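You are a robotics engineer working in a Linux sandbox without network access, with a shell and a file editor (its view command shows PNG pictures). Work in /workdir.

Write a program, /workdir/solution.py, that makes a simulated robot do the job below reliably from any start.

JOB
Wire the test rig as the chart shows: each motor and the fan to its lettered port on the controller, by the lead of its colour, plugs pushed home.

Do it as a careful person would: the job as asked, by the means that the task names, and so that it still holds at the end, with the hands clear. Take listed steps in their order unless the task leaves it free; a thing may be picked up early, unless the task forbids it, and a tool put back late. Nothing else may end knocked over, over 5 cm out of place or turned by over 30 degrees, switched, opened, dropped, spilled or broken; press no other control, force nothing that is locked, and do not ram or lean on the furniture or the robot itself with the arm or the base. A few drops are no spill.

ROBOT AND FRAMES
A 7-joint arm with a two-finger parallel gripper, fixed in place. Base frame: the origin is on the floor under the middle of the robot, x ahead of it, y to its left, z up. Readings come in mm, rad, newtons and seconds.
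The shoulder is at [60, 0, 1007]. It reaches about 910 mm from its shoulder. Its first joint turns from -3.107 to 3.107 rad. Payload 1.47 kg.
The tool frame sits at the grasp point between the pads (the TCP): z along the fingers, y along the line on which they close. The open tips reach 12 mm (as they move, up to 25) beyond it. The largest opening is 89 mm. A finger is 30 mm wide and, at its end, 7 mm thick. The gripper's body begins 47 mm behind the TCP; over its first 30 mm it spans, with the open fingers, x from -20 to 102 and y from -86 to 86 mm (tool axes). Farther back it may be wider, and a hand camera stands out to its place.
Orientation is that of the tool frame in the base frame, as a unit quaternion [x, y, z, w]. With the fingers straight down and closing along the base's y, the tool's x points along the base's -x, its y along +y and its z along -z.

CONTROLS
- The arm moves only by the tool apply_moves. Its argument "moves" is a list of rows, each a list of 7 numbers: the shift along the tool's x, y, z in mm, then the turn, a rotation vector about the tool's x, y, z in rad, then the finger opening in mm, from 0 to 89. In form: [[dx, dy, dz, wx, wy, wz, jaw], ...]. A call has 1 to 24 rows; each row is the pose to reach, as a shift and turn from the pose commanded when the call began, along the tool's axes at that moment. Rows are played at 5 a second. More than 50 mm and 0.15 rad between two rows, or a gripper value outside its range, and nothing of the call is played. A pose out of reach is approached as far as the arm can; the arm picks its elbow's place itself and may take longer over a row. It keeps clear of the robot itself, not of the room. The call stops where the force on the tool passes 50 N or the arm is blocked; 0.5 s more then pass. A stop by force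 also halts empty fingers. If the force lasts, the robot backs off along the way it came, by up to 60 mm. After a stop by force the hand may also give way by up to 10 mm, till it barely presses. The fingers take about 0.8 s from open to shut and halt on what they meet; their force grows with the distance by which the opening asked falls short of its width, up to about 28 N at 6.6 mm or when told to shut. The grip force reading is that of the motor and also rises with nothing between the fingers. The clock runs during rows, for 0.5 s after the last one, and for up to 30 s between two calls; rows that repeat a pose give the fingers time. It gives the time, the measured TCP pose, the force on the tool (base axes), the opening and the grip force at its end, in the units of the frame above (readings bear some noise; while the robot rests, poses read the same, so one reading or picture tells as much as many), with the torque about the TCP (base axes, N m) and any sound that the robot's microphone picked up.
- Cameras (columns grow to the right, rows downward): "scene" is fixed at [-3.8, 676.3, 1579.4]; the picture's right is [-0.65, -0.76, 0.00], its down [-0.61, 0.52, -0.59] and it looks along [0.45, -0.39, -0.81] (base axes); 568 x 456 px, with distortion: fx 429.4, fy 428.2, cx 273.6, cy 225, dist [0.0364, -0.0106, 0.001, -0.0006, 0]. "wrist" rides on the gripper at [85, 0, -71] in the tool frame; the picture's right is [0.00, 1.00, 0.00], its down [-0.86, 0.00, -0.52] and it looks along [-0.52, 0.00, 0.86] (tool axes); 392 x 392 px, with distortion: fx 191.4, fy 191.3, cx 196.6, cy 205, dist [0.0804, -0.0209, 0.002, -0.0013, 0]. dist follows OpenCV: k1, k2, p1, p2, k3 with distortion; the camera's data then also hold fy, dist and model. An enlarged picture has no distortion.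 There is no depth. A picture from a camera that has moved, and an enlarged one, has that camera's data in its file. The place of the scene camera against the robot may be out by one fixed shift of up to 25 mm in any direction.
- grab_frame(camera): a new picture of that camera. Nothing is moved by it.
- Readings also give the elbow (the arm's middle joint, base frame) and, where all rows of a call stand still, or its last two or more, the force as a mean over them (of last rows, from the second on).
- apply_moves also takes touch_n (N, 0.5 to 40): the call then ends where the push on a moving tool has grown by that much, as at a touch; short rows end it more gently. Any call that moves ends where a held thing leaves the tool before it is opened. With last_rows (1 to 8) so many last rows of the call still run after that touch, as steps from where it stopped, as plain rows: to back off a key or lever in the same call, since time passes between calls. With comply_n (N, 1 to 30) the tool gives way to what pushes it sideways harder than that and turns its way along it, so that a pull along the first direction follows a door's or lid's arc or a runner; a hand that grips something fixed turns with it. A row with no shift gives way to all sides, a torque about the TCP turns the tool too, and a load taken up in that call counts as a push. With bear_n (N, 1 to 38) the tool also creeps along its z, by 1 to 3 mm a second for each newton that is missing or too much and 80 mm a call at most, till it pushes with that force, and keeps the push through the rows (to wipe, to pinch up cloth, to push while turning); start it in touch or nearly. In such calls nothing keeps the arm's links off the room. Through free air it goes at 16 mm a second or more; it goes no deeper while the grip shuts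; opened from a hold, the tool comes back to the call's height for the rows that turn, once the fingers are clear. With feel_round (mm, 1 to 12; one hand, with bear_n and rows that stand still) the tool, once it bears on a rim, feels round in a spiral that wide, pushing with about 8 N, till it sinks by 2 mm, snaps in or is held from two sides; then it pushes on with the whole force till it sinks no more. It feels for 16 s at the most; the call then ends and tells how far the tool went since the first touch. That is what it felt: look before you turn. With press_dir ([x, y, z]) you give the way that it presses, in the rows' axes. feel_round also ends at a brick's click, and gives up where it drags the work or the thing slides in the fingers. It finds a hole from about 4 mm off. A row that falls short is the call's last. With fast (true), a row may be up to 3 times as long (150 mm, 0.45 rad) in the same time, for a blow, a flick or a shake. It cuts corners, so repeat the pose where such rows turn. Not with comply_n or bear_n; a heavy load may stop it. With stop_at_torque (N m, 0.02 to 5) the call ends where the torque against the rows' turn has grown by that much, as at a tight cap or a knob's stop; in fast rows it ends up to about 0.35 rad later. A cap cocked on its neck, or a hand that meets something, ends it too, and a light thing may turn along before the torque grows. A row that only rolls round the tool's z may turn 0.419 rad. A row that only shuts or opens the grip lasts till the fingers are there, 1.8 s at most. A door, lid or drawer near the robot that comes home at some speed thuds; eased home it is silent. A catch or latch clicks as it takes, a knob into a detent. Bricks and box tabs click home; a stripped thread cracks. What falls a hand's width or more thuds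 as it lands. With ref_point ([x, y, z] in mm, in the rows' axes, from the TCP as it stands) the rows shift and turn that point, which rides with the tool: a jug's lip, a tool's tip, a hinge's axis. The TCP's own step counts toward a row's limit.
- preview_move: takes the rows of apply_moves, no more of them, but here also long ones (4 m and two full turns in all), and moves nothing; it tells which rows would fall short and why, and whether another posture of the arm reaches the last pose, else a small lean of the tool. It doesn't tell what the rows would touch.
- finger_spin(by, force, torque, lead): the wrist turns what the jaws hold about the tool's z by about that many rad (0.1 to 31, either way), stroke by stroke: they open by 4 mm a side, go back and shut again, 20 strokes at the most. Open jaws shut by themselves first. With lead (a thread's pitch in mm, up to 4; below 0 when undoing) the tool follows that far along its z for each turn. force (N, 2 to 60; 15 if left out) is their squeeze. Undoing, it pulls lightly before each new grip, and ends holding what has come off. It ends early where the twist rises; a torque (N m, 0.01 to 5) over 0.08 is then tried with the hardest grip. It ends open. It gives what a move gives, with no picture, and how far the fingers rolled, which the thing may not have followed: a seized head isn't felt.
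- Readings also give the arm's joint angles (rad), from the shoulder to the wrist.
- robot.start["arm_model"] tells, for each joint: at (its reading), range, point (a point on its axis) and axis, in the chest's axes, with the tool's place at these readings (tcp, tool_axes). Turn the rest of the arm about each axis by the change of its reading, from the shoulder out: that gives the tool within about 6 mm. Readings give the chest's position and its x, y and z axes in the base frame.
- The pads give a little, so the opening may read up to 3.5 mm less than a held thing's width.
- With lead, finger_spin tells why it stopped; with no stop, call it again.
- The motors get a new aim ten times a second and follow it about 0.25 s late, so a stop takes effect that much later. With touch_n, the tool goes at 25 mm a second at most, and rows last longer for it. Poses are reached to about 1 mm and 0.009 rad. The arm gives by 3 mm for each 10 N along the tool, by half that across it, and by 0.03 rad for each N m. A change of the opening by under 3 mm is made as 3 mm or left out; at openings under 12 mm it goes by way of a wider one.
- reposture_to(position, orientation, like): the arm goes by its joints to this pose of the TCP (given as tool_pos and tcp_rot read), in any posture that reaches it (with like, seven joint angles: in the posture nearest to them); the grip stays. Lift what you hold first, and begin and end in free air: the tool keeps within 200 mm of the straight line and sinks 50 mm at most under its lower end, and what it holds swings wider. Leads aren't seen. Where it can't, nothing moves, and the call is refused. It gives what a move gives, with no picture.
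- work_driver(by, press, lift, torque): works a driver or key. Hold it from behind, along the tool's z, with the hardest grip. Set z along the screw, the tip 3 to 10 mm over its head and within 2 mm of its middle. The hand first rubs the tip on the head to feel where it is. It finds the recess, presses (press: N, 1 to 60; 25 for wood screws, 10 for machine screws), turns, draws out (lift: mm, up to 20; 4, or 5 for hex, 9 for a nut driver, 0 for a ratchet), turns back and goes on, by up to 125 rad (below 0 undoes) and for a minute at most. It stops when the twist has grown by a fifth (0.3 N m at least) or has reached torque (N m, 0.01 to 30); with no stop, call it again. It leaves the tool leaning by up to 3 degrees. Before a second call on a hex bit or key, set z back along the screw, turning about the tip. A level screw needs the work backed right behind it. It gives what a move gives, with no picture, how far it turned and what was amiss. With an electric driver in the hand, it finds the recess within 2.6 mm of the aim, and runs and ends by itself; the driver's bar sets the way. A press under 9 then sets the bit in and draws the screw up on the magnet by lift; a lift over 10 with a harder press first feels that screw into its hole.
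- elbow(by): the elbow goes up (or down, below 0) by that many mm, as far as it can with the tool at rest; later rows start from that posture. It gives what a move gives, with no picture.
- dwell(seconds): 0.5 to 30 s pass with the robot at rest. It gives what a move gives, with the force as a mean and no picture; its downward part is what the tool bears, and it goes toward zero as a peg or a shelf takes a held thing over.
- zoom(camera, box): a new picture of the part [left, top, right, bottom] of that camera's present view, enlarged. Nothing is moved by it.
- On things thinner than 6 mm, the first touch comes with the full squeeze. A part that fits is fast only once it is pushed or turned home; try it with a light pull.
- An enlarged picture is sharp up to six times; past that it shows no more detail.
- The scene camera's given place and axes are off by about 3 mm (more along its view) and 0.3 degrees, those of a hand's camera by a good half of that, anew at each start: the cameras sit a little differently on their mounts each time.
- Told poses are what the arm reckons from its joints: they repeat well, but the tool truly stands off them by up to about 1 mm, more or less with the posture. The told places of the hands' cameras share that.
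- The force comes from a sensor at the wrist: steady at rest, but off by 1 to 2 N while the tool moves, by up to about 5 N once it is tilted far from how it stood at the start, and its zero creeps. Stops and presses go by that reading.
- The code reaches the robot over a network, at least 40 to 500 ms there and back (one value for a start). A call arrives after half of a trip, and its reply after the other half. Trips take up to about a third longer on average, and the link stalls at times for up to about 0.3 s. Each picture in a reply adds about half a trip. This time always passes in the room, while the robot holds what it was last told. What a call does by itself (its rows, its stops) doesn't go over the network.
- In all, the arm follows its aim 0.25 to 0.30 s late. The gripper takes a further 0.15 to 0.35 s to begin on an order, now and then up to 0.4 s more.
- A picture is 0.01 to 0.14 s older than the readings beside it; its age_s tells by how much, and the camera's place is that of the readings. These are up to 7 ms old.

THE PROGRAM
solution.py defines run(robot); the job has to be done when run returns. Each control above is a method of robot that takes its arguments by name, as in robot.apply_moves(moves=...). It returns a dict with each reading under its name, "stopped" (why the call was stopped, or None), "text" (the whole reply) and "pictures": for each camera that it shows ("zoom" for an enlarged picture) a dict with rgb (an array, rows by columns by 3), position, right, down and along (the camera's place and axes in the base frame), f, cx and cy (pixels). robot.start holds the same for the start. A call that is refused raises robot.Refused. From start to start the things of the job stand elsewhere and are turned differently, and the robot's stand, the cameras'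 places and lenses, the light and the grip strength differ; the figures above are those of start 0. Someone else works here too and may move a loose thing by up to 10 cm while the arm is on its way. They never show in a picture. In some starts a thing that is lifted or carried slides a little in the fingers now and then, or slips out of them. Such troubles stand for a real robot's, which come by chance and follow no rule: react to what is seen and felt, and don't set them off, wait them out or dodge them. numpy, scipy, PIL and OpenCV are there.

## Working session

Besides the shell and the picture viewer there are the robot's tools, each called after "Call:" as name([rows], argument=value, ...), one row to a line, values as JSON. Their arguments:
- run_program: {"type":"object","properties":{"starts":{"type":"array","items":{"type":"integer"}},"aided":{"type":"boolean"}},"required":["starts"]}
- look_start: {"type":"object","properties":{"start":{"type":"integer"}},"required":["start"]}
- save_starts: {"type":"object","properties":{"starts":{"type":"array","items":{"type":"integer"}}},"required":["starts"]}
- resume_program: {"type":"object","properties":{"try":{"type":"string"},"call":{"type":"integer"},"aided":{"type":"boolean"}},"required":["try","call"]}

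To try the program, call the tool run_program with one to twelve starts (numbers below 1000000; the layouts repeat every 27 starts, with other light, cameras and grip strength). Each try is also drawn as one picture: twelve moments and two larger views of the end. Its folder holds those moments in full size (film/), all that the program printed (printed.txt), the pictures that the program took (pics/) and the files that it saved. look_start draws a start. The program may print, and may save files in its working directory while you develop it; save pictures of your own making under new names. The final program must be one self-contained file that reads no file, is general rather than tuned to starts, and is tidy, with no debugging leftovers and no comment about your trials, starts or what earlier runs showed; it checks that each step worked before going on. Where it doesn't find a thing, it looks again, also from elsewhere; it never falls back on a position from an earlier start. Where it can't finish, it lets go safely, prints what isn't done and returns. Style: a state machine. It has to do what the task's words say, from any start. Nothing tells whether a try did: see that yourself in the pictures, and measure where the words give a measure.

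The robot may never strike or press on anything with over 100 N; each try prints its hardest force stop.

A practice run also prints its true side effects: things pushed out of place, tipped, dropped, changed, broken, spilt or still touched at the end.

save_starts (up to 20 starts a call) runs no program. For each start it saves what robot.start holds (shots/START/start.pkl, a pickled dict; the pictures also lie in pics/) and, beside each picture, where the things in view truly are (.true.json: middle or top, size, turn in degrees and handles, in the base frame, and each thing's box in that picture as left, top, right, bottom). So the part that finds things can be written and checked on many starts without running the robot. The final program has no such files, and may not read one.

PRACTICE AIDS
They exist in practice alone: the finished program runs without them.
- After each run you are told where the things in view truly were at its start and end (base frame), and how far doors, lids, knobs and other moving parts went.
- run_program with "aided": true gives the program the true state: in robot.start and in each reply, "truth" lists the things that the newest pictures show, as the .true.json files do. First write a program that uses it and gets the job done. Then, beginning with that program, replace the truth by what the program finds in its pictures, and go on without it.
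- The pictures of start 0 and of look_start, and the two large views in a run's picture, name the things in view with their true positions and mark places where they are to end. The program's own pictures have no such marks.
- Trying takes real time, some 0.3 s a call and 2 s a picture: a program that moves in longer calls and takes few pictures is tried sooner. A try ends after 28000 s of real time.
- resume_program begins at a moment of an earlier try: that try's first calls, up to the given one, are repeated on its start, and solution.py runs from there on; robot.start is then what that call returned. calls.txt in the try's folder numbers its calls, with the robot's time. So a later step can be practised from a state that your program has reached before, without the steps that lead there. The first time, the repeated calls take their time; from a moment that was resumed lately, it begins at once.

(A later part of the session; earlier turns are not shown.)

```bash
cd /workdir; cat src/60_job.py
```

```text
# ---------------------------------------------------------------- the job

TILES = [(x - 190, x + 190, y - 135, y + 135) for y in (-90, 180) for x in (380, 20, -340)]
FACES = ((-315, -150), (-110, 110), (150, 400))
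AIMS = ((0, 0), (0, 2), (0, -2), (2, 0), (-2, 0), (0, 4), (0, -4))
MAX_ROUNDS = 20


@dataclass
class Lead:
    """A lead: its sockets from left to right, its loose plugs as last seen, and where picks have failed."""
    colour: str
    sockets: list
    plugs: list = field(default_factory=list)
    misses: list = field(default_factory=list)
    rounds: int = 0

    @property
    def empty(self):
        return [socket for socket in self.sockets if not socket.filled]

    @property
    def length(self):
        return LEAD_LENGTH[self.colour]

    @property
    def parts(self):
        return plug_parts(self.colour, self.sockets[0].square)


class Job:
    """The state machine. Each state is a method that returns the next state."""

    def __init__(self, robot):
        self.robot, self.arm = robot, Arm(robot)
        self.rig = self.plan = None
        self.leads = []
        self.searches = 0
        self.lead = None        # the lead in work
        self.plug = None        # pose of the plug to pick
        self.held = None        # pose of the plug in the fingers, in tool axes
        self.socket = None      # where that plug is to go
        self.anchor = None      # where the lead's other end is, if that is known
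        self.relay = False      # whether the other end has to be laid down anew

    def local(self, point):
        return apply(inverse(self.rig), point)

    def heading(self, angle):
        return bearing(self.rig[:3, 0]) + angle

    # ------------------------------------------------------------ states: getting to know the bench

    def find_rig(self):
        """Find the rig in the scene picture, or by looking round, and confirm it from above."""
        arm = self.arm
        self.searches += 1
        if self.searches > 8:
            return self.finish
        if self.searches == 1:
            view = View(self.robot.grab_frame(camera="scene")["pictures"]["scene"])
        else:
            azimuth = (0, 0.8, -0.8, 0.4, -0.4, 1.3, -1.3)[self.searches - 2]
            arm.reposture(make_pose(tool_rotation(azimuth, 0.5), arm.shoulder + 400 * level(azimuth) + 200 * UP))
            view = arm.glance()
        rough, _ = find_rig(view)
        arm.reposture(arm.viewpoint(apply(rough, corners((-320, 400, -10, 80, 0, 0))), apply(rough, [40, 20, 500])))
        self.rig, score = find_rig(arm.glance())
        return self.calibrate if score > 0.75 else self.find_rig

    def calibrate(self):
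        """Find where the wrist camera truly sits, from the fingers as seen against the bench."""
        arm = self.arm
        for x in (100, 200, 0):
            arm.travel(arm.stance(apply(self.rig, [x, FRONT_LANE, 150]), self.heading(0)), jaw=30.0)
            view = arm.look(apply(arm.pose, corners((0, 16, -27, 27, 5, 30))))
            outline = Outline(view, finger_parts(arm.width))
            fingers, match = outline.refine(outline.search(arm.pose, 5, [np.zeros(3)]), (3, 3, 3, 1e-4, 1e-4, 1e-4))
            if match > 0.45:
                arm.lens_error += apply(inverse(arm.pose), fingers[:3, 3])
                break
        return self.read_rig

    def read_rig(self):
        """Find the sockets, and pair them by their letters."""
        views = [self.arm.visit(apply(self.rig, corners((left, right, 0, 0, -5, 80))),
                                apply(self.rig, [(left + right) / 2, -130, 230 + 10 * self.searches]))
                 for left, right in FACES]
        self.rig, sockets = read_rig(self.rig, views)
        sockets.sort(key=lambda socket: self.local(socket.place)[0])
        self.leads = [Lead(colour, [socket for socket in sockets if socket.colour == colour]) for colour in CHROMA]
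        self.plan = Plan(self.rig, sockets)
        return self.survey

    def survey(self):
        for tile in TILES[:3] + TILES[:2:-1]:
            self.refresh(tile)
        for lead in self.leads:
            lead.plugs = self.plan.plugs(lead.colour)[:len(lead.empty)]
        return self.choose

    # ------------------------------------------------------------ states: wiring

    def choose(self):
        """Settle which plug is next, where it goes, and whether its lead has to be laid out anew."""
        waiting = [lead for lead in self.leads if lead.empty and lead.rounds < MAX_ROUNDS]
        if not waiting:
            return self.check
        lead = self.lead = min(waiting, key=self.rank)
        lead.rounds += 1
        self.locate()
        grasps = [self.grasp_on(plug) for plug in lead.plugs]
        options = []
        for index, (plug, grasp) in enumerate(zip(lead.plugs, grasps)):
            if len(lead.empty) == 1:
                seated = next(socket for socket in lead.sockets if socket.filled)
                socket, anchor, relay = lead.empty[0], seated.place, False
            elif len(lead.plugs) == 1:
                socket, anchor, relay = lead.sockets[0], None, True
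            else:
                anchor, other = lead.plugs[1 - index][:3, 3], grasps[1 - index]
                socket = lead.sockets[int(self.local(plug[:3, 3])[0] > self.local(anchor)[0])]
                relay = (other is None or other.cost > 6 or self.local(anchor)[1] > 0
                         or np.linalg.norm(anchor - socket.place) > lead.length - 60)
            if grasp is not None:
                options.append((grasp.cost + 6 * relay, plug, socket, anchor, relay))
        if not options:
            return self.unplug if len(lead.empty) == 1 else self.rake
        _, self.plug, self.socket, self.anchor, self.relay = min(options, key=lambda option: option[0])
        return self.pick

    def pick(self):
        """Come down on the plug, looking again on the way, and take it."""
        arm, plug = self.arm, self.plug
        grasp = self.grasp_on(plug)
        self.lead.misses.append(plug[:3, 3])
        arm.travel(grasp.above(90), jaw=grasp.opening)
        self.plan.fresh[:] = False
        for doubt, height in ((8, 35), (3, 17)):
            plug = self.sight_plug(plug, doubt)
            grasp = plug_grasp(arm, self.plan, plug, self.plan.clutter(self.lead.colour))
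            if grasp is None:
                raise Setback("there is no room for the fingers")
            arm.move(grasp.above(max(height, 30)), grasp.above(height), jaw=grasp.opening)
        if arm.move(shifted(grasp.pose, -1.5 * UP), touch=5):
            if arm.pose[2, 3] > grasp.pose[2, 3] + 6:
                raise Setback("the fingers met something")
            arm.shift(0.8 * UP)
        self.close_on(self.sight_plug(plug, 3))
        arm.move(grasp.above(20), grasp.above(60))
        self.sight_held()
        self.lead.misses.pop()
        return self.hoist if self.relay else self.insert

    def hoist(self):
        """Lift the whole lead clear of the bench and the rig by the held plug."""
        arm = self.arm
        heading = heading_and_lean(arm.pose[:3, :3])[0]
        far = self.local(arm.pose[:3, 3] if self.anchor is None else self.anchor)
        behind = self.anchor is None or max(far[1], self.local(arm.pose[:3, 3])[1]) > -15
        height = self.lead.length + (110 if behind else 60)
        near = np.array([self.local(arm.shoulder)[0], BACK_LANE if far[1] > 35 else FRONT_LANE, height])
        aims = np.linspace([far[0], near[1], height], near, 12)
        top = min((arm.stance(apply(self.rig, aim), heading) for aim in aims[1:]), key=lambda pose: arm.excess(pose, 15))
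        start = arm.raised(arm.pose, SAFE_HEIGHT)
        stages = [arm.stance(point, heading) for point in np.linspace(start[:3, 3], top[:3, 3], 6)[1:]]
        arm.move(start, *stages[:3], step=35)
        arm.glide(*stages[3:])
        return self.lay

    def lay(self):
        """Land the hanging plug flat on a clear spot in front of the rig, and pay the lead out toward its socket."""
        arm, lead = self.arm, self.lead
        spots = [(*self.spots(socket.place, side)[0], socket, side) for socket, side in zip(lead.sockets, (1, -1))]
        _, spot, self.socket, side = min(spots, key=lambda option: option[0])
        self.anchor, self.relay = spot[:3, 3], False
        now = heading_and_lean(arm.pose[:3, :3])[0]
        landings = []
        for heading in np.radians(np.arange(0, 360, 10)):
            pose = shifted(arm.pose, 0)
            for _ in range(3):
                reach, facing = hanging(pose[:3, :3] @ self.held[:3, :3], lead.length)
                pose = arm.stance(apply(spot, [14, 0, 6]) - reach - pose[:3, :3] @ self.held[:3, 3], heading)
            askew = np.arcsin(min(1, abs(facing @ spot[:3, 1])))
            landings.append((askew + 0.08 * abs(wrap(heading - now)) + arm.excess(pose, 10), pose))
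        landing = min(landings, key=lambda option: option[0])[1]
        arm.glide(arm.raised(landing, arm.pose[2, 3] - BENCH_Z), landing)
        arm.shift(-80 * (spot[:3, 0] + UP), step=14)
        end = apply(self.rig, [self.local(self.socket.place)[0] + 30 * side, FRONT_LANE, SAFE_HEIGHT])
        heading = heading_and_lean(landing[:3, :3])[0]
        arm.move(*(arm.stance(point, heading) for point in np.linspace(arm.pose[:3, 3], end, 4)[1:]), step=35)
        lead.plugs = [spot]
        return self.insert

    def insert(self):
        """Line the plug up with its socket and push it home, trying a little beside the aim after a miss."""
        arm, socket = self.arm, self.socket
        if not self.insertable():
            return self.put_down
        self.sight_socket(socket)
        arm.move(shifted(self.entry(37), 25 * UP))
        for right, up in AIMS:
            arm.move(self.entry(37))
            self.sight_held()
            if not self.insertable():
                break
            if self.push(self.rig[:3, :3] @ [right, 0, up]):
                return self.release
        return self.put_down

    def release(self):
        """Let go of the plug in its socket, and see that it is home."""
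        arm = self.arm
        arm.move(arm.measured)
        arm.move(jaw=26.0)
        self.held = None
        arm.shift(70 * UP)
        return self.confirm(self.socket)

    def put_down(self):
        """Set the held plug on a clear spot where it can be gripped well; one held by its faces is tipped flat."""
        arm = self.arm
        anchor = self.local(arm.pose[:3, 3] if self.anchor is None else self.anchor)
        side = 1 if self.local(self.socket.place)[0] > anchor[0] else -1
        lying = self.held
        if on_side(self.held):
            lying = self.held @ make_pose(turn([np.pi / 4 * np.sign(self.held[2, 1]), 0, 0]))
        hand = hand_points(28.0)
        for _, spot in self.spots(apply(self.rig, anchor), side):
            poses = [spot @ make_pose(turn([angle, 0, 0])) @ inverse(lying) for angle in (0, np.pi)]
            pose = min(poses, key=lambda candidate: candidate[2, 2])
            pose = shifted(pose, UP * max(0, BENCH_Z + 1 - apply(pose, hand)[:, 2].min()))
            if arm.reaches(pose, 10) and clearance(self.plan, pose, hand) > 8:
                break
        arm.travel(shifted(pose, 18 * UP))
        if arm.move(pose, touch=4):
            arm.shift(1.5 * UP)
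        arm.move(jaw=28.0)
        self.held = None
        self.lead.plugs.append(spot)
        arm.shift(-30 * pose[:3, 2], step=15)
        return self.choose

    def unplug(self):
        """Draw a plug out again, to seat it anew or to fetch a far end that cannot be gripped."""
        arm, lead = self.arm, self.lead
        socket = self.socket = min((socket for socket in lead.sockets if socket.filled), key=lambda socket: socket.home)
        plug = self.sight_seated(socket)
        if plug is None:
            socket.filled = False
            return self.choose
        grasp = Grasp(pinch_pose(plug[:3, 3], self.heading(np.pi / 2), 0.1, 0, 26, 7.5, plug[2, 3] - 7), 26.0, True, 0)
        arm.move(grasp.above(70), grasp.above(17), jaw=grasp.opening)
        if arm.move(grasp.pose, touch=5):
            raise Setback("the fingers met something")
        self.plan.fresh[:] = False
        self.close_on(plug)
        socket.filled = False
        arm.shift(-37 * self.rig[:3, 1], step=3)
        self.sight_held()
        self.relay = socket.home
        self.anchor = next((other.place for other in lead.sockets if other.filled), lead.plugs[0][:3, 3] if lead.plugs else None)
        return self.hoist if self.relay else self.insert

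    def rake(self):
        """Draw the cable toward the open bench with shut fingers, until a plug can be gripped."""
        arm, plan = self.arm, self.plan
        rows, columns = np.nonzero((cv2.blur(plan.layer(self.lead.colour), (5, 5)) > 0.55)[::4, ::4])
        points = np.column_stack([plan.xs[4 * columns], plan.ys[4 * rows], np.zeros(len(rows))])
        ends = np.array([self.local(plug[:3, 3]) for plug in self.lead.plugs] or [(0, 0, 0)])
        behind = np.linalg.norm(points[:, None] - ends, axis=-1).min(1)
        plan.fresh[:] = False
        for point in points[np.argsort(abs(behind - 55) + 1000 * (behind < 40))][:150]:
            stroke = np.clip((BACK_LANE - 15 if point[1] > 35 else FRONT_LANE) - point[1], -110, 110)
            way = self.rig[:3, 1] * np.sign(stroke)
            for pitch, turned in itertools.product(np.radians((0, 10, 20, 30, 40)), (0, np.pi / 2, -np.pi / 2)):
                pose = pinch_pose(apply(self.rig, point), self.heading(np.pi / 2 + turned), pitch, 0, 0, 0, BENCH_Z)
                tips = apply(pose, corners((-16, 16, -7, 7, TIP, TIP)))
                offset = apply(self.rig, point) - tips.mean(0)
                pose = shifted(pose, offset * (1, 1, 0) - way * (8 + np.ptp(tips @ way) / 2))
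                stages = [shifted(pose, 60 * UP), pose, shifted(pose, way * (abs(stroke) + 8))]
                if abs(stroke) > 25 and all(arm.reaches(stage) and clearance(plan, stage, hand_points(0.0)) > 3
                                            for stage in stages):
                    arm.travel(stages[0], jaw=0.0)
                    arm.move(shifted(pose, 15 * UP))
                    arm.move(shifted(pose, -3 * UP), touch=4)
                    arm.shift(2 * UP)
                    arm.shift(stages[2][:3, 3] - pose[:3, 3], touch=12)
                    arm.shift(30 * UP - 5 * way)
                    self.lead.misses.clear()
                    return self.choose
        self.lead.misses.clear()
        raise Setback("the lead cannot be reached")

    def check(self):
        """Look at every plug once more."""
        for socket in self.plan.sockets:
            self.lead = next(lead for lead in self.leads if lead.colour == socket.colour)
            if socket.filled and self.lead.rounds < MAX_ROUNDS:
                state = self.confirm(socket)
                if not socket.home:
                    return state
        return self.finish

    def recover(self):
        """Bring the hand to safety after a setback; a plug that is still held is put down."""
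        arm = self.arm
        if self.held is not None and arm.width > 8:
            if abs(self.local(arm.pose[:3, 3])[1] + 25) < 25 and 45 < arm.pose[2, 3] - BENCH_Z < 80:
                arm.shift(-25 * self.rig[:3, 1], step=4)
            return self.put_down
        return self.let_go

    def let_go(self):
        arm = self.arm
        self.held = None
        arm.move(jaw=max(26.0, arm.jaw))
        arm.move(shifted(arm.pose, -15 * arm.pose[:3, 2]), arm.raised(arm.pose, SAFE_HEIGHT + 30))
        if self.plan is None:
            return self.find_rig
        self.plan.fresh[:] = False
        return self.choose

    def finish(self):
        """Take the hand away and tell what is not done."""
        self.arm.move(self.arm.raised(self.arm.pose, 250))
        return None

    # ------------------------------------------------------------ planning

    def rank(self, lead):
        """Stubborn leads last, a begun one first, then those in front, then those whose loop covers least."""
        left, right = (self.local(socket.place)[0] for socket in lead.sockets)
        others = [self.local(plug[:3, 3]) for other in self.leads if other is not lead and other.empty
                  for plug in other.plugs]
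        covered = sum(left - 35 < x < right + 35 and y < 0 for x, y, _ in others)
        depth = max((self.local(plug[:3, 3])[1] for plug in lead.plugs), default=0)
        return lead.rounds // 8, len(lead.empty), depth > 0, covered * (depth <= 0), lead.length

    def grasp_on(self, plug):
        """The best grasp on a plug of the lead in work; it counts as worse for each miss there."""
        grasp = plug_grasp(self.arm, self.plan, plug, self.plan.clutter(self.lead.colour))
        misses = sum(np.linalg.norm(miss - plug[:3, 3]) < 12 for miss in self.lead.misses)
        if grasp is None or misses > 2:
            return None
        grasp.cost += 4 * misses
        return grasp

    def spots(self, anchor, side):
        """Places in front of the rig for a plug whose lead comes from the anchor, as (cost, pose), the best first."""
        places = np.array(list(itertools.product(range(-440, 431, 10), range(-150, -79, 10), [6])))
        slack = self.lead.length - 110 - side * (places[:, 0] - self.local(anchor)[0])
        room = self.plan.sample(self.plan.room(self.lead.colour), places)
        costs = np.maximum(slack / 60, -slack / 8) + abs(places[:, 1] - FRONT_LANE) / 25 + np.maximum(55 - room, 0) / 6
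        heading = self.heading(0 if side > 0 else np.pi)
        spots = [(costs[index], make_pose(turn(UP * heading), apply(self.rig, places[index]))) for index in np.argsort(costs)]
        return [(cost, spot) for cost, spot in spots
                if self.arm.reaches(make_pose(tool_rotation(heading, 0.12), spot[:3, 3] + 22 * UP), 15)]

    def entry(self, gap):
        """Tool pose that holds the plug in line with its socket, gap mm short of home."""
        plug = make_pose(turn(UP * self.heading(np.pi / 2)), self.socket.place - (12 + gap) * self.rig[:3, 1])
        poses = [plug @ make_pose(turn([angle, 0, 0])) @ inverse(self.held) for angle in (0, np.pi)]
        return min(poses, key=lambda pose: pose[2, 2])

    def insertable(self):
        """Whether the plug sits well enough in the fingers, and the hand has room to push it home."""
        pose = self.entry(0)
        hand = self.local(apply(pose, hand_points(26.0))) - self.local(self.socket.place) * (0, 1, 0)
        return (self.held[2, 3] < 29 and pose[2, 2] < -0.9 and self.arm.reaches(pose, 8)
                and box_distance(hand, self.plan.fixtures()).min() > 1)

    # ------------------------------------------------------------ looking

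    def refresh(self, tile):
        if self.plan.fresh[self.plan.cells(tile)].mean() < 0.9:
            eye = [np.mean(tile[:2]), 0.6 * np.mean(tile[2:]), 400]
            self.plan.paint(self.arm.visit(apply(self.rig, corners((*tile, 0, 0))), apply(self.rig, eye)), tile)

    def locate(self):
        """Find the loose plugs of the lead in work, looking first where they were last."""
        lead = self.lead
        if len(lead.empty) == 2:
            for tile in TILES[:3]:
                self.refresh(tile)
        places = [self.local(plug[:3, 3]) for plug in lead.plugs] or [np.zeros(3)]
        for tile in sorted(TILES, key=lambda tile: box_distance(places, [(*tile, -999, 999)]).min()):
            if len(self.plan.plugs(lead.colour)) < len(lead.empty):
                self.refresh(tile)
        lead.plugs = self.plan.plugs(lead.colour)[:len(lead.empty)]

    def sight_plug(self, plug, doubt):
        """Look closely at a loose plug that lies within doubt mm of this pose."""
        view = self.arm.look(apply(plug, corners((-18 - doubt, 22 + doubt, -9 - doubt, 9 + doubt, 0, 0))))
        outline = Outline(view, self.lead.parts)
        guesses = [plug, shifted(plug, (-3 if on_side(plug) else 3) * UP) @ make_pose(turn([np.pi / 2, 0, 0]))]
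        fits = []
        for guess in guesses:
            fits.append(outline.fit_plug(guess, doubt, ((2, 15), (1, 21), (0, 12)), (2, 2, 2, 0.1, 0.1, 0.1)))
            if fits[-1][1] > 0.88:
                break
        pose, match = max(fits, key=lambda fit: fit[1])
        if match < 0.65:
            raise Setback("the plug is not where it was")
        return pose

    def sight_held(self):
        """Look at the plug between the fingers and note how it sits there."""
        arm = self.arm
        view = arm.look(apply(arm.pose @ self.held, corners((-17, 24, -10, 10, 0, 0))))
        across = 2 if on_side(self.held) else 1
        front, flank = apply(inverse(self.held), [16, 0, TIP])[0] + 1, (4.5 if across == 2 else 7.5)
        pads = [np.r_[-40, front, np.roll([*span, -20, 20], 2 * across - 2)] for span in ((-20, -flank), (flank, 20))]
        pose, match = Outline(view, self.lead.parts, pads).fit_plug(
            arm.pose @ self.held, 8, ((across, 30), (0, 12), (3 - across, 3)), (1, 1, 1, 0.1, 0.1, 0.05))
        if match < 0.65:
            raise Setback("the plug does not show between the fingers")
        self.held = inverse(arm.pose) @ pose

    def face(self, socket, side):
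        """Look down at a socket from the front, side mm to its right."""
        rotation = tool_rotation(self.heading(np.pi / 2), np.radians(22))
        eye = socket.place + self.rig[:3, :3] @ [side, -80, 150]
        pose = make_pose(rotation, eye - rotation @ self.arm.mount[:3, 3])
        near = abs(self.local(self.arm.pose[:3, 3]) - self.local(pose[:3, 3]))[1:].max() < 5
        (self.arm.move if near else self.arm.travel)(pose)
        return self.arm.look(socket.place + corners((-20, 20, -34, 12, 0, 0)) @ self.rig[:3, :3].T)

    def sight_socket(self, socket):
        """Fix the socket's place by two looks."""
        lines = [(UP[None] / 1.5, [(BENCH_Z + SOCKET_HEIGHT) / 1.5])]
        for side in (-30, 30):
            view = self.face(socket, side)
            spot, score = match_socket(view, self.rig, socket, (6, 9))
            if score < 0.55:
                raise Setback("the socket does not show")
            across = linalg.null_space(unit(spot - view.origin)[None]).T / 0.2
            lines.append((across, across @ spot))
        socket.place = np.linalg.lstsq(*map(np.concatenate, zip(*lines)), rcond=None)[0]

    def sight_seated(self, socket):
        """Pose of the plug in a socket, or None."""
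        home = make_pose(turn(UP * self.heading(np.pi / 2)), socket.place - 12 * self.rig[:3, 1])
        for side in (0, 30, -30):
            outline = Outline(self.face(socket, side), self.lead.parts[:1], [(-22, -12, -4, 4, -4, 4)])
            pose, match = outline.fit_plug(home, 6, ((2, 0),), (0.7, 0.7, 0.7, 0.02, 0.02, 0.02))
            if match > 0.6:
                return pose
        return None

    def confirm(self, socket):
        """Note whether the socket holds its plug and whether that is home; gives the state that follows."""
        socket.filled = True
        plug = self.sight_seated(socket)
        socket.filled = plug is not None
        socket.home = socket.filled and (socket.place - plug[:3, 3]) @ self.rig[:3, 1] < 14.2
        if socket.filled and not socket.home:
            self.lead.rounds += 1
            return self.unplug
        return self.choose

    # ------------------------------------------------------------ feeling

    def close_on(self, plug):
        """Shut the fingers on the plug, and on nothing else."""
        arm = self.arm
        arm.move(jaw=0.0)
        held = inverse(arm.pose) @ plug
        width = abs(held[1, 1:3]) @ (18, 12)
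        if not -4 < arm.width - width < 2.5:
            raise Setback("the fingers did not close on the plug alone")
        held[1, 3] = 0
        self.held = held

    def push(self, offset):
        """Push the plug into its socket until it snaps; backs off and tells so if it does not go in."""
        arm, into = self.arm, self.rig[:3, 1]
        arm.move(shifted(self.entry(13), offset), step=15)
        idle = arm.force
        for gap in (0, *np.arange(-2.5, -21, -2.5)):
            arm.move(shifted(self.entry(gap), offset), step=3)
            force = (idle - arm.force) @ into
            short = (self.entry(0) - arm.measured)[:3, 3] @ into
            if "snap" in arm.reply["text"]:
                return True
            if force > (34 if short < 6 else 19):
                break
        if short < 1:
            return True
        arm.move(shifted(self.entry(15), offset), step=4)
        return False


def run(robot):
    job = Job(robot)
    state, setbacks = job.find_rig, 0
    while state and setbacks < 80:
        try:
            state = state()
        except (Setback, robot.Refused):
            setbacks += 1
            state = job.let_go if state in (job.recover, job.put_down) else job.recover
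    undone = [lead.colour for lead in job.leads if not all(socket.home for socket in lead.sockets)]
    if undone or not job.leads:
        print("Not done:", ", ".join(f"the {colour} lead" for colour in undone) or "the rig was not found")
```

```bash
cd /workdir; sed -n 50,82p runs/014_start7/log.txt | cut -c1-220; echo ------; sed -n 1,80p runs/014_start25/log.txt | cut -c1-200; cat dev/trace.py dev/rt.py
```

```text
   fit018 look 0.87 (-34.1 -154.6 5.3 h150 u1 r-0) moved [ 0.7 -1.2 -0.7] intool [  1.    1.5 112.3] pitch 6.2 roll 1.3
   fit019 look 0.52 (-37.2 -156.5 8.9 h151 u-9 r90) moved [ 2.7 -0.1 -1.8] intool [  3.4  -1.6 108.9] pitch 15.7 roll -74.3
   fit020 look 0.94 (-34.4 -154.4 4.9 h150 u0 r0) moved [ 0.4 -0.  -0.4] intool [ 8.7 -0.7 56.7] pitch 2.5 roll -0.2
   fit021 look 0.98 (-35.2 -154.4 5.1 h150 u1 r0) moved [0.7 0.4 0.1] intool [ 8.4 -0.  20.6] pitch 1.5 roll -0.1
   width 18.2 tool (-27.3 -158.8 25.4 h150 u2 r180)
   fit022 held 0.86 (-33.1 -155.5 65.5 h150 u0 r-0) moved [ 0.7  0.4 -0.3] intool [ 9.1 -0.4 20.9] pitch 1.7 roll 0.1
181 INSERT blue
   socket [77.72 -0.46 46.75] 0.62
   socket [81.05 -0.46 45.7 ] 0.62
   fit023 held 0.99 (78.8 -45.3 39.5 h90 u0 r-0) moved [0.2 0.1 0.2] intool [ 9.2 -0.4 20.7] pitch 1.6 roll -0.0
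   PUSH HIT True blue socket [79.5  4.  38.3] aim [0. 0. 0.] err [ 0.6 -0.2  0.9] F [-1. -8.  4.] [(13, 4.6), (8, 0.2)]
194 RELEASE blue
   fit024 seat 0.86 (79.3 -2.7 40.3 h90 u-0 r-0) moved [5.3 0.2 2. ] intool [96.7 -1.4 92.5] pitch 22.1 roll 0.3
201 CHOOSE blue
   plan05 red ['(166.0 -54.0 6.0 h-0 u0 r0)', '(-348.0 -30.0 6.0 h180 u0 r0)'] take (166.0 -54.0 6.0 h-0 u0 r0) cost 0.0 firm to 39 
211 PICK red
   fit025 look 0.80 (163.2 -54.3 6.1 h-3 u2 r-0) moved [-2.8 -0.3  0.1] intool [  4.1   0.1 109.6] pitch 0.0 roll 0.5
   fit026 look 0.52 (164.4 -51.6 8.0 h-3 u-16 r91) moved [-1.6 -1.  -2.4] intool [  5.4  -2.6 107.9] pitch 18.2 roll -71.7
   fit027 look 0.85 (162.1 -54.8 4.7 h-3 u0 r0) moved [-1.2 -0.5 -1.4] intool [ 7.1  0.5 56.9] pitch 3.6 roll 0.2
   fit028 look 0.54 (166.9 -57.7 9.5 h-1 u-2 r85) moved [3.8 0.2 3.2] intool [12.4  3.2 52.5] pitch 5.7 roll -82.1
   fit029 look 0.00 (162.6 -54.1 4.9 h-3 u1 r-0) moved [0.5 0.7 0.2] intool [ 8.4 -0.2 20.8] pitch 2.1 roll -0.1
   fit030 look 0.00 (162.6 -57.4 6.8 h-6 u-15 r83) moved [ 0.6 -1.   2.5] intool [ 8.7  3.1 18.9] pitch 18.0 roll -70.9
   SETBACK Setback('the plug is not where it was') 
224 RECOVER red
224 LET_GO red
227 CHOOSE red
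   !! 229.7 None ['out of reach, approached as far as the arm can: row 8 (row 8: joint 1 at its end (1 is at the shoulder); short by 15.0 mm and 0.07 rad)']
   SETBACK Setback('a pose was out of reach') 
230 RECOVER red
230 LET_GO red
232 CHOOSE red
   !! 232.8 None ['out of reach, approached as far as the arm can: row 1 (row 1: joint 1 at its end (1 is at the shoulder); short by 18.0 mm and 0.087 rad)']
   SETBACK Setback('a pose was out of reach') 
------
0 FIND_RIG 
5 CALIBRATE 
   lens [ 0.36  2.54 -2.75] 0.54
11 READ_RIG 
20 SURVEY 
36 CHOOSE 
   plan01 green ['(-438.0 -22.0 6.0 h162 u0 r0)', '(-112.0 -170.0 6.0 h-24 u0 r0)'] take (-438.0 -22.0 6.0 h162 u0 r0) cost 0.0 firm to -188 
36 PICK green
   fit000 look 0.86 (-436.9 -23.4 5.8 h160 u1 r-0) moved [-1.5  1.  -0.2] intool [  5.5   1.2 111. ] pitch 1.0 roll 0.5
   fit001 look 0.51 (-439.1 -25.8 8.0 h162 u-15 r91) moved [-0.1 -1.  -4. ] intool [  6.9  -1.7 108.9] pitch 17.2 roll -72.8
   fit002 look 0.91 (-436.5 -23.8 5.0 h160 u1 r0) moved [-0.5  0.2 -0.8] intool [ 9.2  0.5 55.4] pitch 2.4 roll -0.3
   fit003 look 0.94 (-436.8 -23.7 5.1 h160 u1 r0) moved [0.3 0.  0. ] intool [ 9.3  0.1 20.4] pitch 1.8 roll 0.0
   width 17.8 tool (-427.3 -27.2 25.0 h160 u2 r-180)
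   fit004 held 0.87 (-436.4 -24.8 64.3 h161 u1 r0) moved [-0.2  0.4 -0. ] intool [ 9.  -0.4 20.4] pitch 1.6 roll -0.0
51 INSERT green
   fit005 held 0.97 (-188.9 -49.0 39.8 h90 u-0 r0) moved [-0.1 -0.  -0.1] intool [ 8.9 -0.4 20.5] pitch 1.7 roll 0.1
   PUSH HIT True green socket [-188.9    0.7   39.6] aim [0. 0. 0.] err [-0.1  0.8  0.3] F [  0. -10.   5.] [(14, 3.5), (10, -0.8)]
64 RELEASE green
   fit006 seat 0.96 (-189.0 -10.8 39.6 h90 u-0 r-0) moved [0.6 0.1 0. ] intool [91.5 -3.4 95.5] pitch 21.8 roll -0.2
69 CHOOSE green
   plan02 green []
86 UNPLUG green
   fit007 seat 0.97 (-189.1 -11.7 39.0 h90 u-0 r-0) moved [-0.4  0.2 -0.5] intool [93.7 -2.8 96.2] pitch 22.0 roll 0.1
   width 17.8 tool (-189.1 -22.5 58.5 h90 u6 r180)
   !! 100.2 None ['heard: pop']
   fit008 held 1.00 (-189.1 -47.4 39.3 h90 u0 r-0) moved [-0.4  0.4  0.2] intool [ 8.4 -0.4 20.2] pitch 5.8 roll 0.0
100 HOIST green
109 LAY green
   spot (-320.0 -110.0 6.0 h180 u0 r0)
125 INSERT green
   fit009 held 1.00 (-79.4 -49.4 39.1 h90 u0 r-0) moved [-0.  -0.  -0.1] intool [ 8.4 -0.4 20.3] pitch 5.7 roll 0.3
   PUSH HIT True green socket [-79.6  -0.   39.4] aim [0. 0. 0.] err [-0.1  0.8 -0.2] F [  0. -11.   5.] [(11, 4.0), (15, 3.0), (11, -0.8)]
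138 RELEASE green
   fit010 seat 0.96 (-80.0 -11.6 39.1 h90 u-0 r0) moved [ 0.4  0.4 -0.4] intool [91.4 -2.6 97.3] pitch 22.1 roll -0.2
143 CHOOSE green
   plan03 green ['(-328.0 -122.0 6.0 h156 u0 r0)'] take (-328.0 -122.0 6.0 h156 u0 r0) cost 0.2 firm to -188 
147 PICK green
   fit011 look 0.86 (-328.9 -122.6 5.2 h151 u1 r-1) moved [ 0.5  0.9 -0.8] intool [  7.7   0.3 110.4] pitch 0.8 roll 1.3
   fit012 look 0.49 (-331.4 -124.7 7.4 h153 u-15 r90) moved [ 2.  -1.6 -3.8] intool [  9.2  -2.6 108.3] pitch 16.8 roll -73.3
   fit013 look 0.89 (-328.5 -122.8 4.3 h151 u0 r0) moved [-0.4  0.  -0.9] intool [ 6.6 -0.1 57.3] pitch 3.2 roll -0.2
   fit014 look 0.96 (-328.9 -122.7 4.9 h151 u1 r-0) moved [0.4 0.1 0.6] intool [ 8.7 -1.  20.3] pitch 1.5 roll -0.2
   width 17.8 tool (-320.3 -126.4 24.9 h151 u2 r180)
   fit015 held 0.90 (-328.1 -123.7 64.9 h151 u1 r-0) moved [-0.2  0.5  0. ] intool [ 8.5 -0.5 20.3] pitch 1.5 roll 0.2
159 INSERT green
   fit016 held 0.97 (-189.1 -49.0 39.4 h90 u0 r0) moved [-0.  -0.1 -0.1] intool [ 8.4 -0.5 20.4] pitch 1.5 roll 0.3
   PUSH HIT True green socket [-189.2    0.    39.5] aim [0. 0. 0.] err [-0.6  0.8 -0.2] F [  2. -10.   5.] [(10, 4.4), (14, 3.4), (10, -0.8)]
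173 RELEASE green
   fit017 seat 1.00 (-189.5 -11.3 39.5 h90 u-0 r-0) moved [0.7 0.3 0. ] intool [92.1 -2.4 97. ] pitch 22.0 roll -0.0
178 CHOOSE green
   plan04 blue ['(470.0 -40.0 6.0 h18 u0 r0)', '(130.0 -152.0 6.0 h-156 u0 r0)'] take (470.0 -40.0 6.0 h18 u0 r0) cost 0.4 firm to 190 
187 PICK blue
   fit018 look 0.93 (469.4 -40.5 4.9 h18 u0 r-0) moved [-0.8 -0.3 -1.1] intool [  4.5  -1.5 113.2] pitch 1.9 roll 0.3
   fit019 look 0.98 (469.3 -40.7 4.3 h18 u-0 r0) moved [-0.1 -0.1 -0.6] intool [ 7.1  0.3 56.9] pitch 2.2 roll 0.1
   fit020 look 1.00 (469.3 -40.3 4.8 h18 u1 r0) moved [0.1 0.3 0.5] intool [ 9.4 -0.4 20.3] pitch 1.6 roll -0.2
   width 17.8 tool (459.8 -43.9 24.7 h18 u2 r-180)
   fit021 held 0.95 (469.0 -39.6 65.6 h18 u0 r-0) moved [-0.2  0.4 -0.1] intool [ 9.2 -0.4 20.4] pitch 1.6 roll 0.2
201 INSERT blue
   fit022 held 0.96 (190.8 -48.4 38.4 h90 u0 r-0) moved [ 0.  -0.  -0.1] intool [ 9.2 -0.4 20.5] pitch 1.6 roll 0.3
   PUSH HIT True blue socket [190.    0.3  38.9] aim [0. 0. 0.] err [0.3 0.5 0.2] F [ -1. -10.   4.] [(10, 4.6), (14, 3.8), (10, -0.5)]
214 RELEASE blue
   fit023 seat 1.00 (190.2 -11.3 39.0 h90 u-0 r0) moved [ 0.4 -0.2  0. ] intool [91.9 -2.5 96.1] pitch 21.9 roll -0.2
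219 CHOOSE blue
   plan05 blue ['(150.0 -134.0 6.0 h-168 u0 r0)'] take (150.0 -134.0 6.0 h-168 u0 r0) cost 3.8 firm to 79 
224 PICK blue
   fit024 look 0.52 (149.3 -135.2 5.3 h-175 u-3 r-5) moved [ 1.   1.  -0.7] intool [ -0.2 -13.3 114.2] pitch 11.1 roll -4.1
   fit025 look 1.00 (146.4 -134.0 8.6 h-175 u6 r90) moved [ 3.5 -0.4  0.7] intool [  2.7 -11.  111.7] pitch 2.8 roll -80.3
   fit026 look 1.00 (146.5 -134.0 8.9 h-175 u5 r91) moved [-0.1  0.4  0. ] intool [ 6.7 -1.  58.5] pitch 2.1 roll -87.8
   fit027 look 0.97 (146.1 -134.1 9.5 h-176 u8 r91) moved [ 0.4  0.5 -0.1] intool [ 8.7  1.2 21.1] pitch -0.4 roll -89.5
   width 11.9 tool (157.5 -134.3 29.3 h-175 u7 r-180)
   fit028 held 1.00 (149.5 -133.3 70.5 h-175 u9 r91) moved [ 0.2 -0.  -0.5] intool [ 8.9 -0.5 21.2] pitch -1.3 roll -88.6
237 INSERT blue
237 PUT_DOWN blue
244 CHOOSE blue
   plan06 blue ['(-36.0 -68.0 6.0 h168 u0 r0)'] take (-36.0 -68.0 6.0 h168 u0 r0) cost 0.5 firm to 79 
249 PICK blue
   !! 251.4 None ['out of reach, approached as far as the arm can: row 4 (row 4: joint 6, 7 at its end (1 is at the shoulder); short by 8.0 mm and 0.087 rad)']
   SETBACK Setback('a pose was out of reach') 
251 RECOVER blue
251 LET_GO blue
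   !! 253.1 None ['out of reach, approached as far as the arm can: row 1 (row 1: joint 6, 7 at its end (1 is at the shoulder); short by 9.0 mm and 0.0 rad)']
import traceback as _tb
_views=[]
JOB=[None]
def _fmt(p,job=None):
    q=inverse(JOB[0].rig)@p
    return '(%.1f %.1f %.1f h%.0f u%.0f r%.0f)'%(*q[:3,3],np.degrees(bearing(q[:3,0])),np.degrees(np.arcsin(np.clip(q[2,0],-1,1))),np.degrees(np.arctan2(q[2,1],q[2,2])))
def _pack(view):
    d=dump(view); d['rgb']=cv2.imencode('.png',d['rgb'])[1]; d['hidden']=None; return d
def _wrap(cls,name):
    def deco(f):
        old=getattr(cls,name)
        def new(self,*a,**k): return f(old,self,*a,**k)
        new.__name__=name; setattr(cls,name,new)
    return deco
@_wrap(Outline,'fit_plug')
def _(old,self,guess,*a):
    pose,m=old(self,guess,*a); n=len(_views); _views.append(0); j=JOB[0]
    save('fit%03d'%n,dict(view=_pack(self.view),guess=guess,parts=[(p.vertices,p.radius,p.colour) for p in self.parts],args=a,screens=self.screens,pose=pose,seen=m,tool=j.arm.pose))
    r=inverse(j.arm.pose)@pose
    kind='seat' if len(self.parts)==1 else 'held' if self.screens else 'look'
    log('   fit%03d'%n,kind,'%.2f'%m,_fmt(pose),'moved',np.round((inverse(guess)@pose)[:3,3],1),'intool',np.round(r[:3,3],1),'pitch %.1f roll %.1f'%(np.degrees(np.arctan2(r[2,0],r[0,0])),np.degrees(np.arcsin(r[2,1]))))
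    return pose,m
@_wrap(Outline,'refine')
def _(old,self,guess,*a):
    pose,m=old(self,guess,*a)
    if self.parts[0].colour=='black': log('   lens',(inverse(JOB[0].arm.pose)@pose)[:3,3],'%.2f'%m)
    return pose,m
_match=match_socket
def match_socket(view,rig,socket,search):
    spot,score=_match(view,rig,socket,search)
    if search[0]<10 and score<.8: log('   socket',apply(inverse(rig),spot),'%.2f'%score)
    return spot,score
@_wrap(Arm,'note')
def _(old,self,reply):
    if reply.get('stopped') and 'as was asked' not in reply['stopped'] or 'heard' in reply['text'] and 'snap' not in reply['text'] or 'out of reach' in reply['text']:
        log('   !!',reply['time'],reply.get('stopped'),[l[:150] for l in reply['text'].split('\n') if 'heard' in l or 'out of reach' in l])
    old(self,reply)
    j=JOB[0]
    if j and _push: _push.append((round(float(-self.force@j.rig[:3,1])),round(float((j.entry(0)-self.measured)[:3,3]@j.rig[:3,1]),1)))
    elif np.linalg.norm(self.force)>12: log('   FORCE',reply['time'],self.force)
    return reply
_push=[]
@_wrap(Job,'push')
def _(old,self,offset):
    _push.append(0)
    try: r=old(self,offset)
    finally: p=_push[2:]; _push.clear()
    e=self.rig[:3,:3].T@(self.arm.measured-self.entry(0))[:3,3]
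    log('   PUSH','HIT' if r else 'MISS','snap' in self.arm.reply['text'],self.lead.colour,'socket',np.round(self.local(self.socket.place),1),'aim',np.round(offset@self.rig[:3,:3]),'err',np.round(e,1),'F',np.round(self.arm.force@self.rig[:3,:3]),p)
    return r
@_wrap(Job,'close_on')
def _(old,self,p):
    try: old(self,p)
    finally: log('   width',self.arm.width,'tool',_fmt(self.arm.pose))
@_wrap(Job,'__init__')
def _(old,self,robot): old(self,robot); JOB[0]=self
_plans=[]
def _state(old,self):
    log('%.0f'%self.arm.reply['time'],old.__name__.upper(),self.lead.colour if self.lead else '')
    try: r=old(self)
    except Exception as e:
        log('   SETBACK',repr(e)[:200],'' if isinstance(e,Setback) else _tb.format_exc()); raise
    if old.__name__ in('choose','survey') and self.plan is not None:
        cv2.imwrite('plan%02d.jpg'%len(_plans),np.clip(np.exp(self.plan.colour[::-1,:,2:]+np.stack([self.plan.colour[::-1,:,1]-.35,0*self.plan.colour[::-1,:,0],self.plan.colour[::-1,:,0]+.17],-1)-(self.plan.colour[::-1,:,:2].sum(-1,keepdims=True))/3)*150,0,255).astype(np.uint8)); _plans.append(0)
    if old.__name__=='choose' and self.lead:
        g=self.grasp_on(self.plug) if r==self.pick else None
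        log('   plan%02d'%(len(_plans)-1),self.lead.colour,[_fmt(p) for p in self.lead.plugs],*(['take',_fmt(self.plug),'cost %.1f'%g.cost,'firm' if g.firm else 'weak','to %d'%self.local(self.socket.place)[0],'RELAY'*bool(self.relay)] if g else []))
    if old.__name__=='lay': log('   spot',_fmt(self.lead.plugs[0]))
    return r
for _n in 'find_rig calibrate read_rig survey choose pick hoist lay insert release put_down unplug rake check recover let_go finish'.split(): _wrap(Job,_n)(_state)
import pickle
_log=open('log.txt','w',buffering=1)
def log(*a): print(*a,file=_log)
np.set_printoptions(suppress=True,precision=2,linewidth=200)
def dump(view):
    d=dict(view.__dict__); d['rgb']=d['rgb'].astype(np.uint8); return d
def save(name,obj): pickle.dump(obj,open(name+'.pkl','wb'))
def J(a,tag=''): log(tag,'t',a.reply['time'],'q',a.reply['joint angles'],'strain',np.round(a.strain(a.pose),2),'err',np.round(a.measured[:3,3]-a.pose[:3,3],1),'F',a.force,'w',a.width)
```

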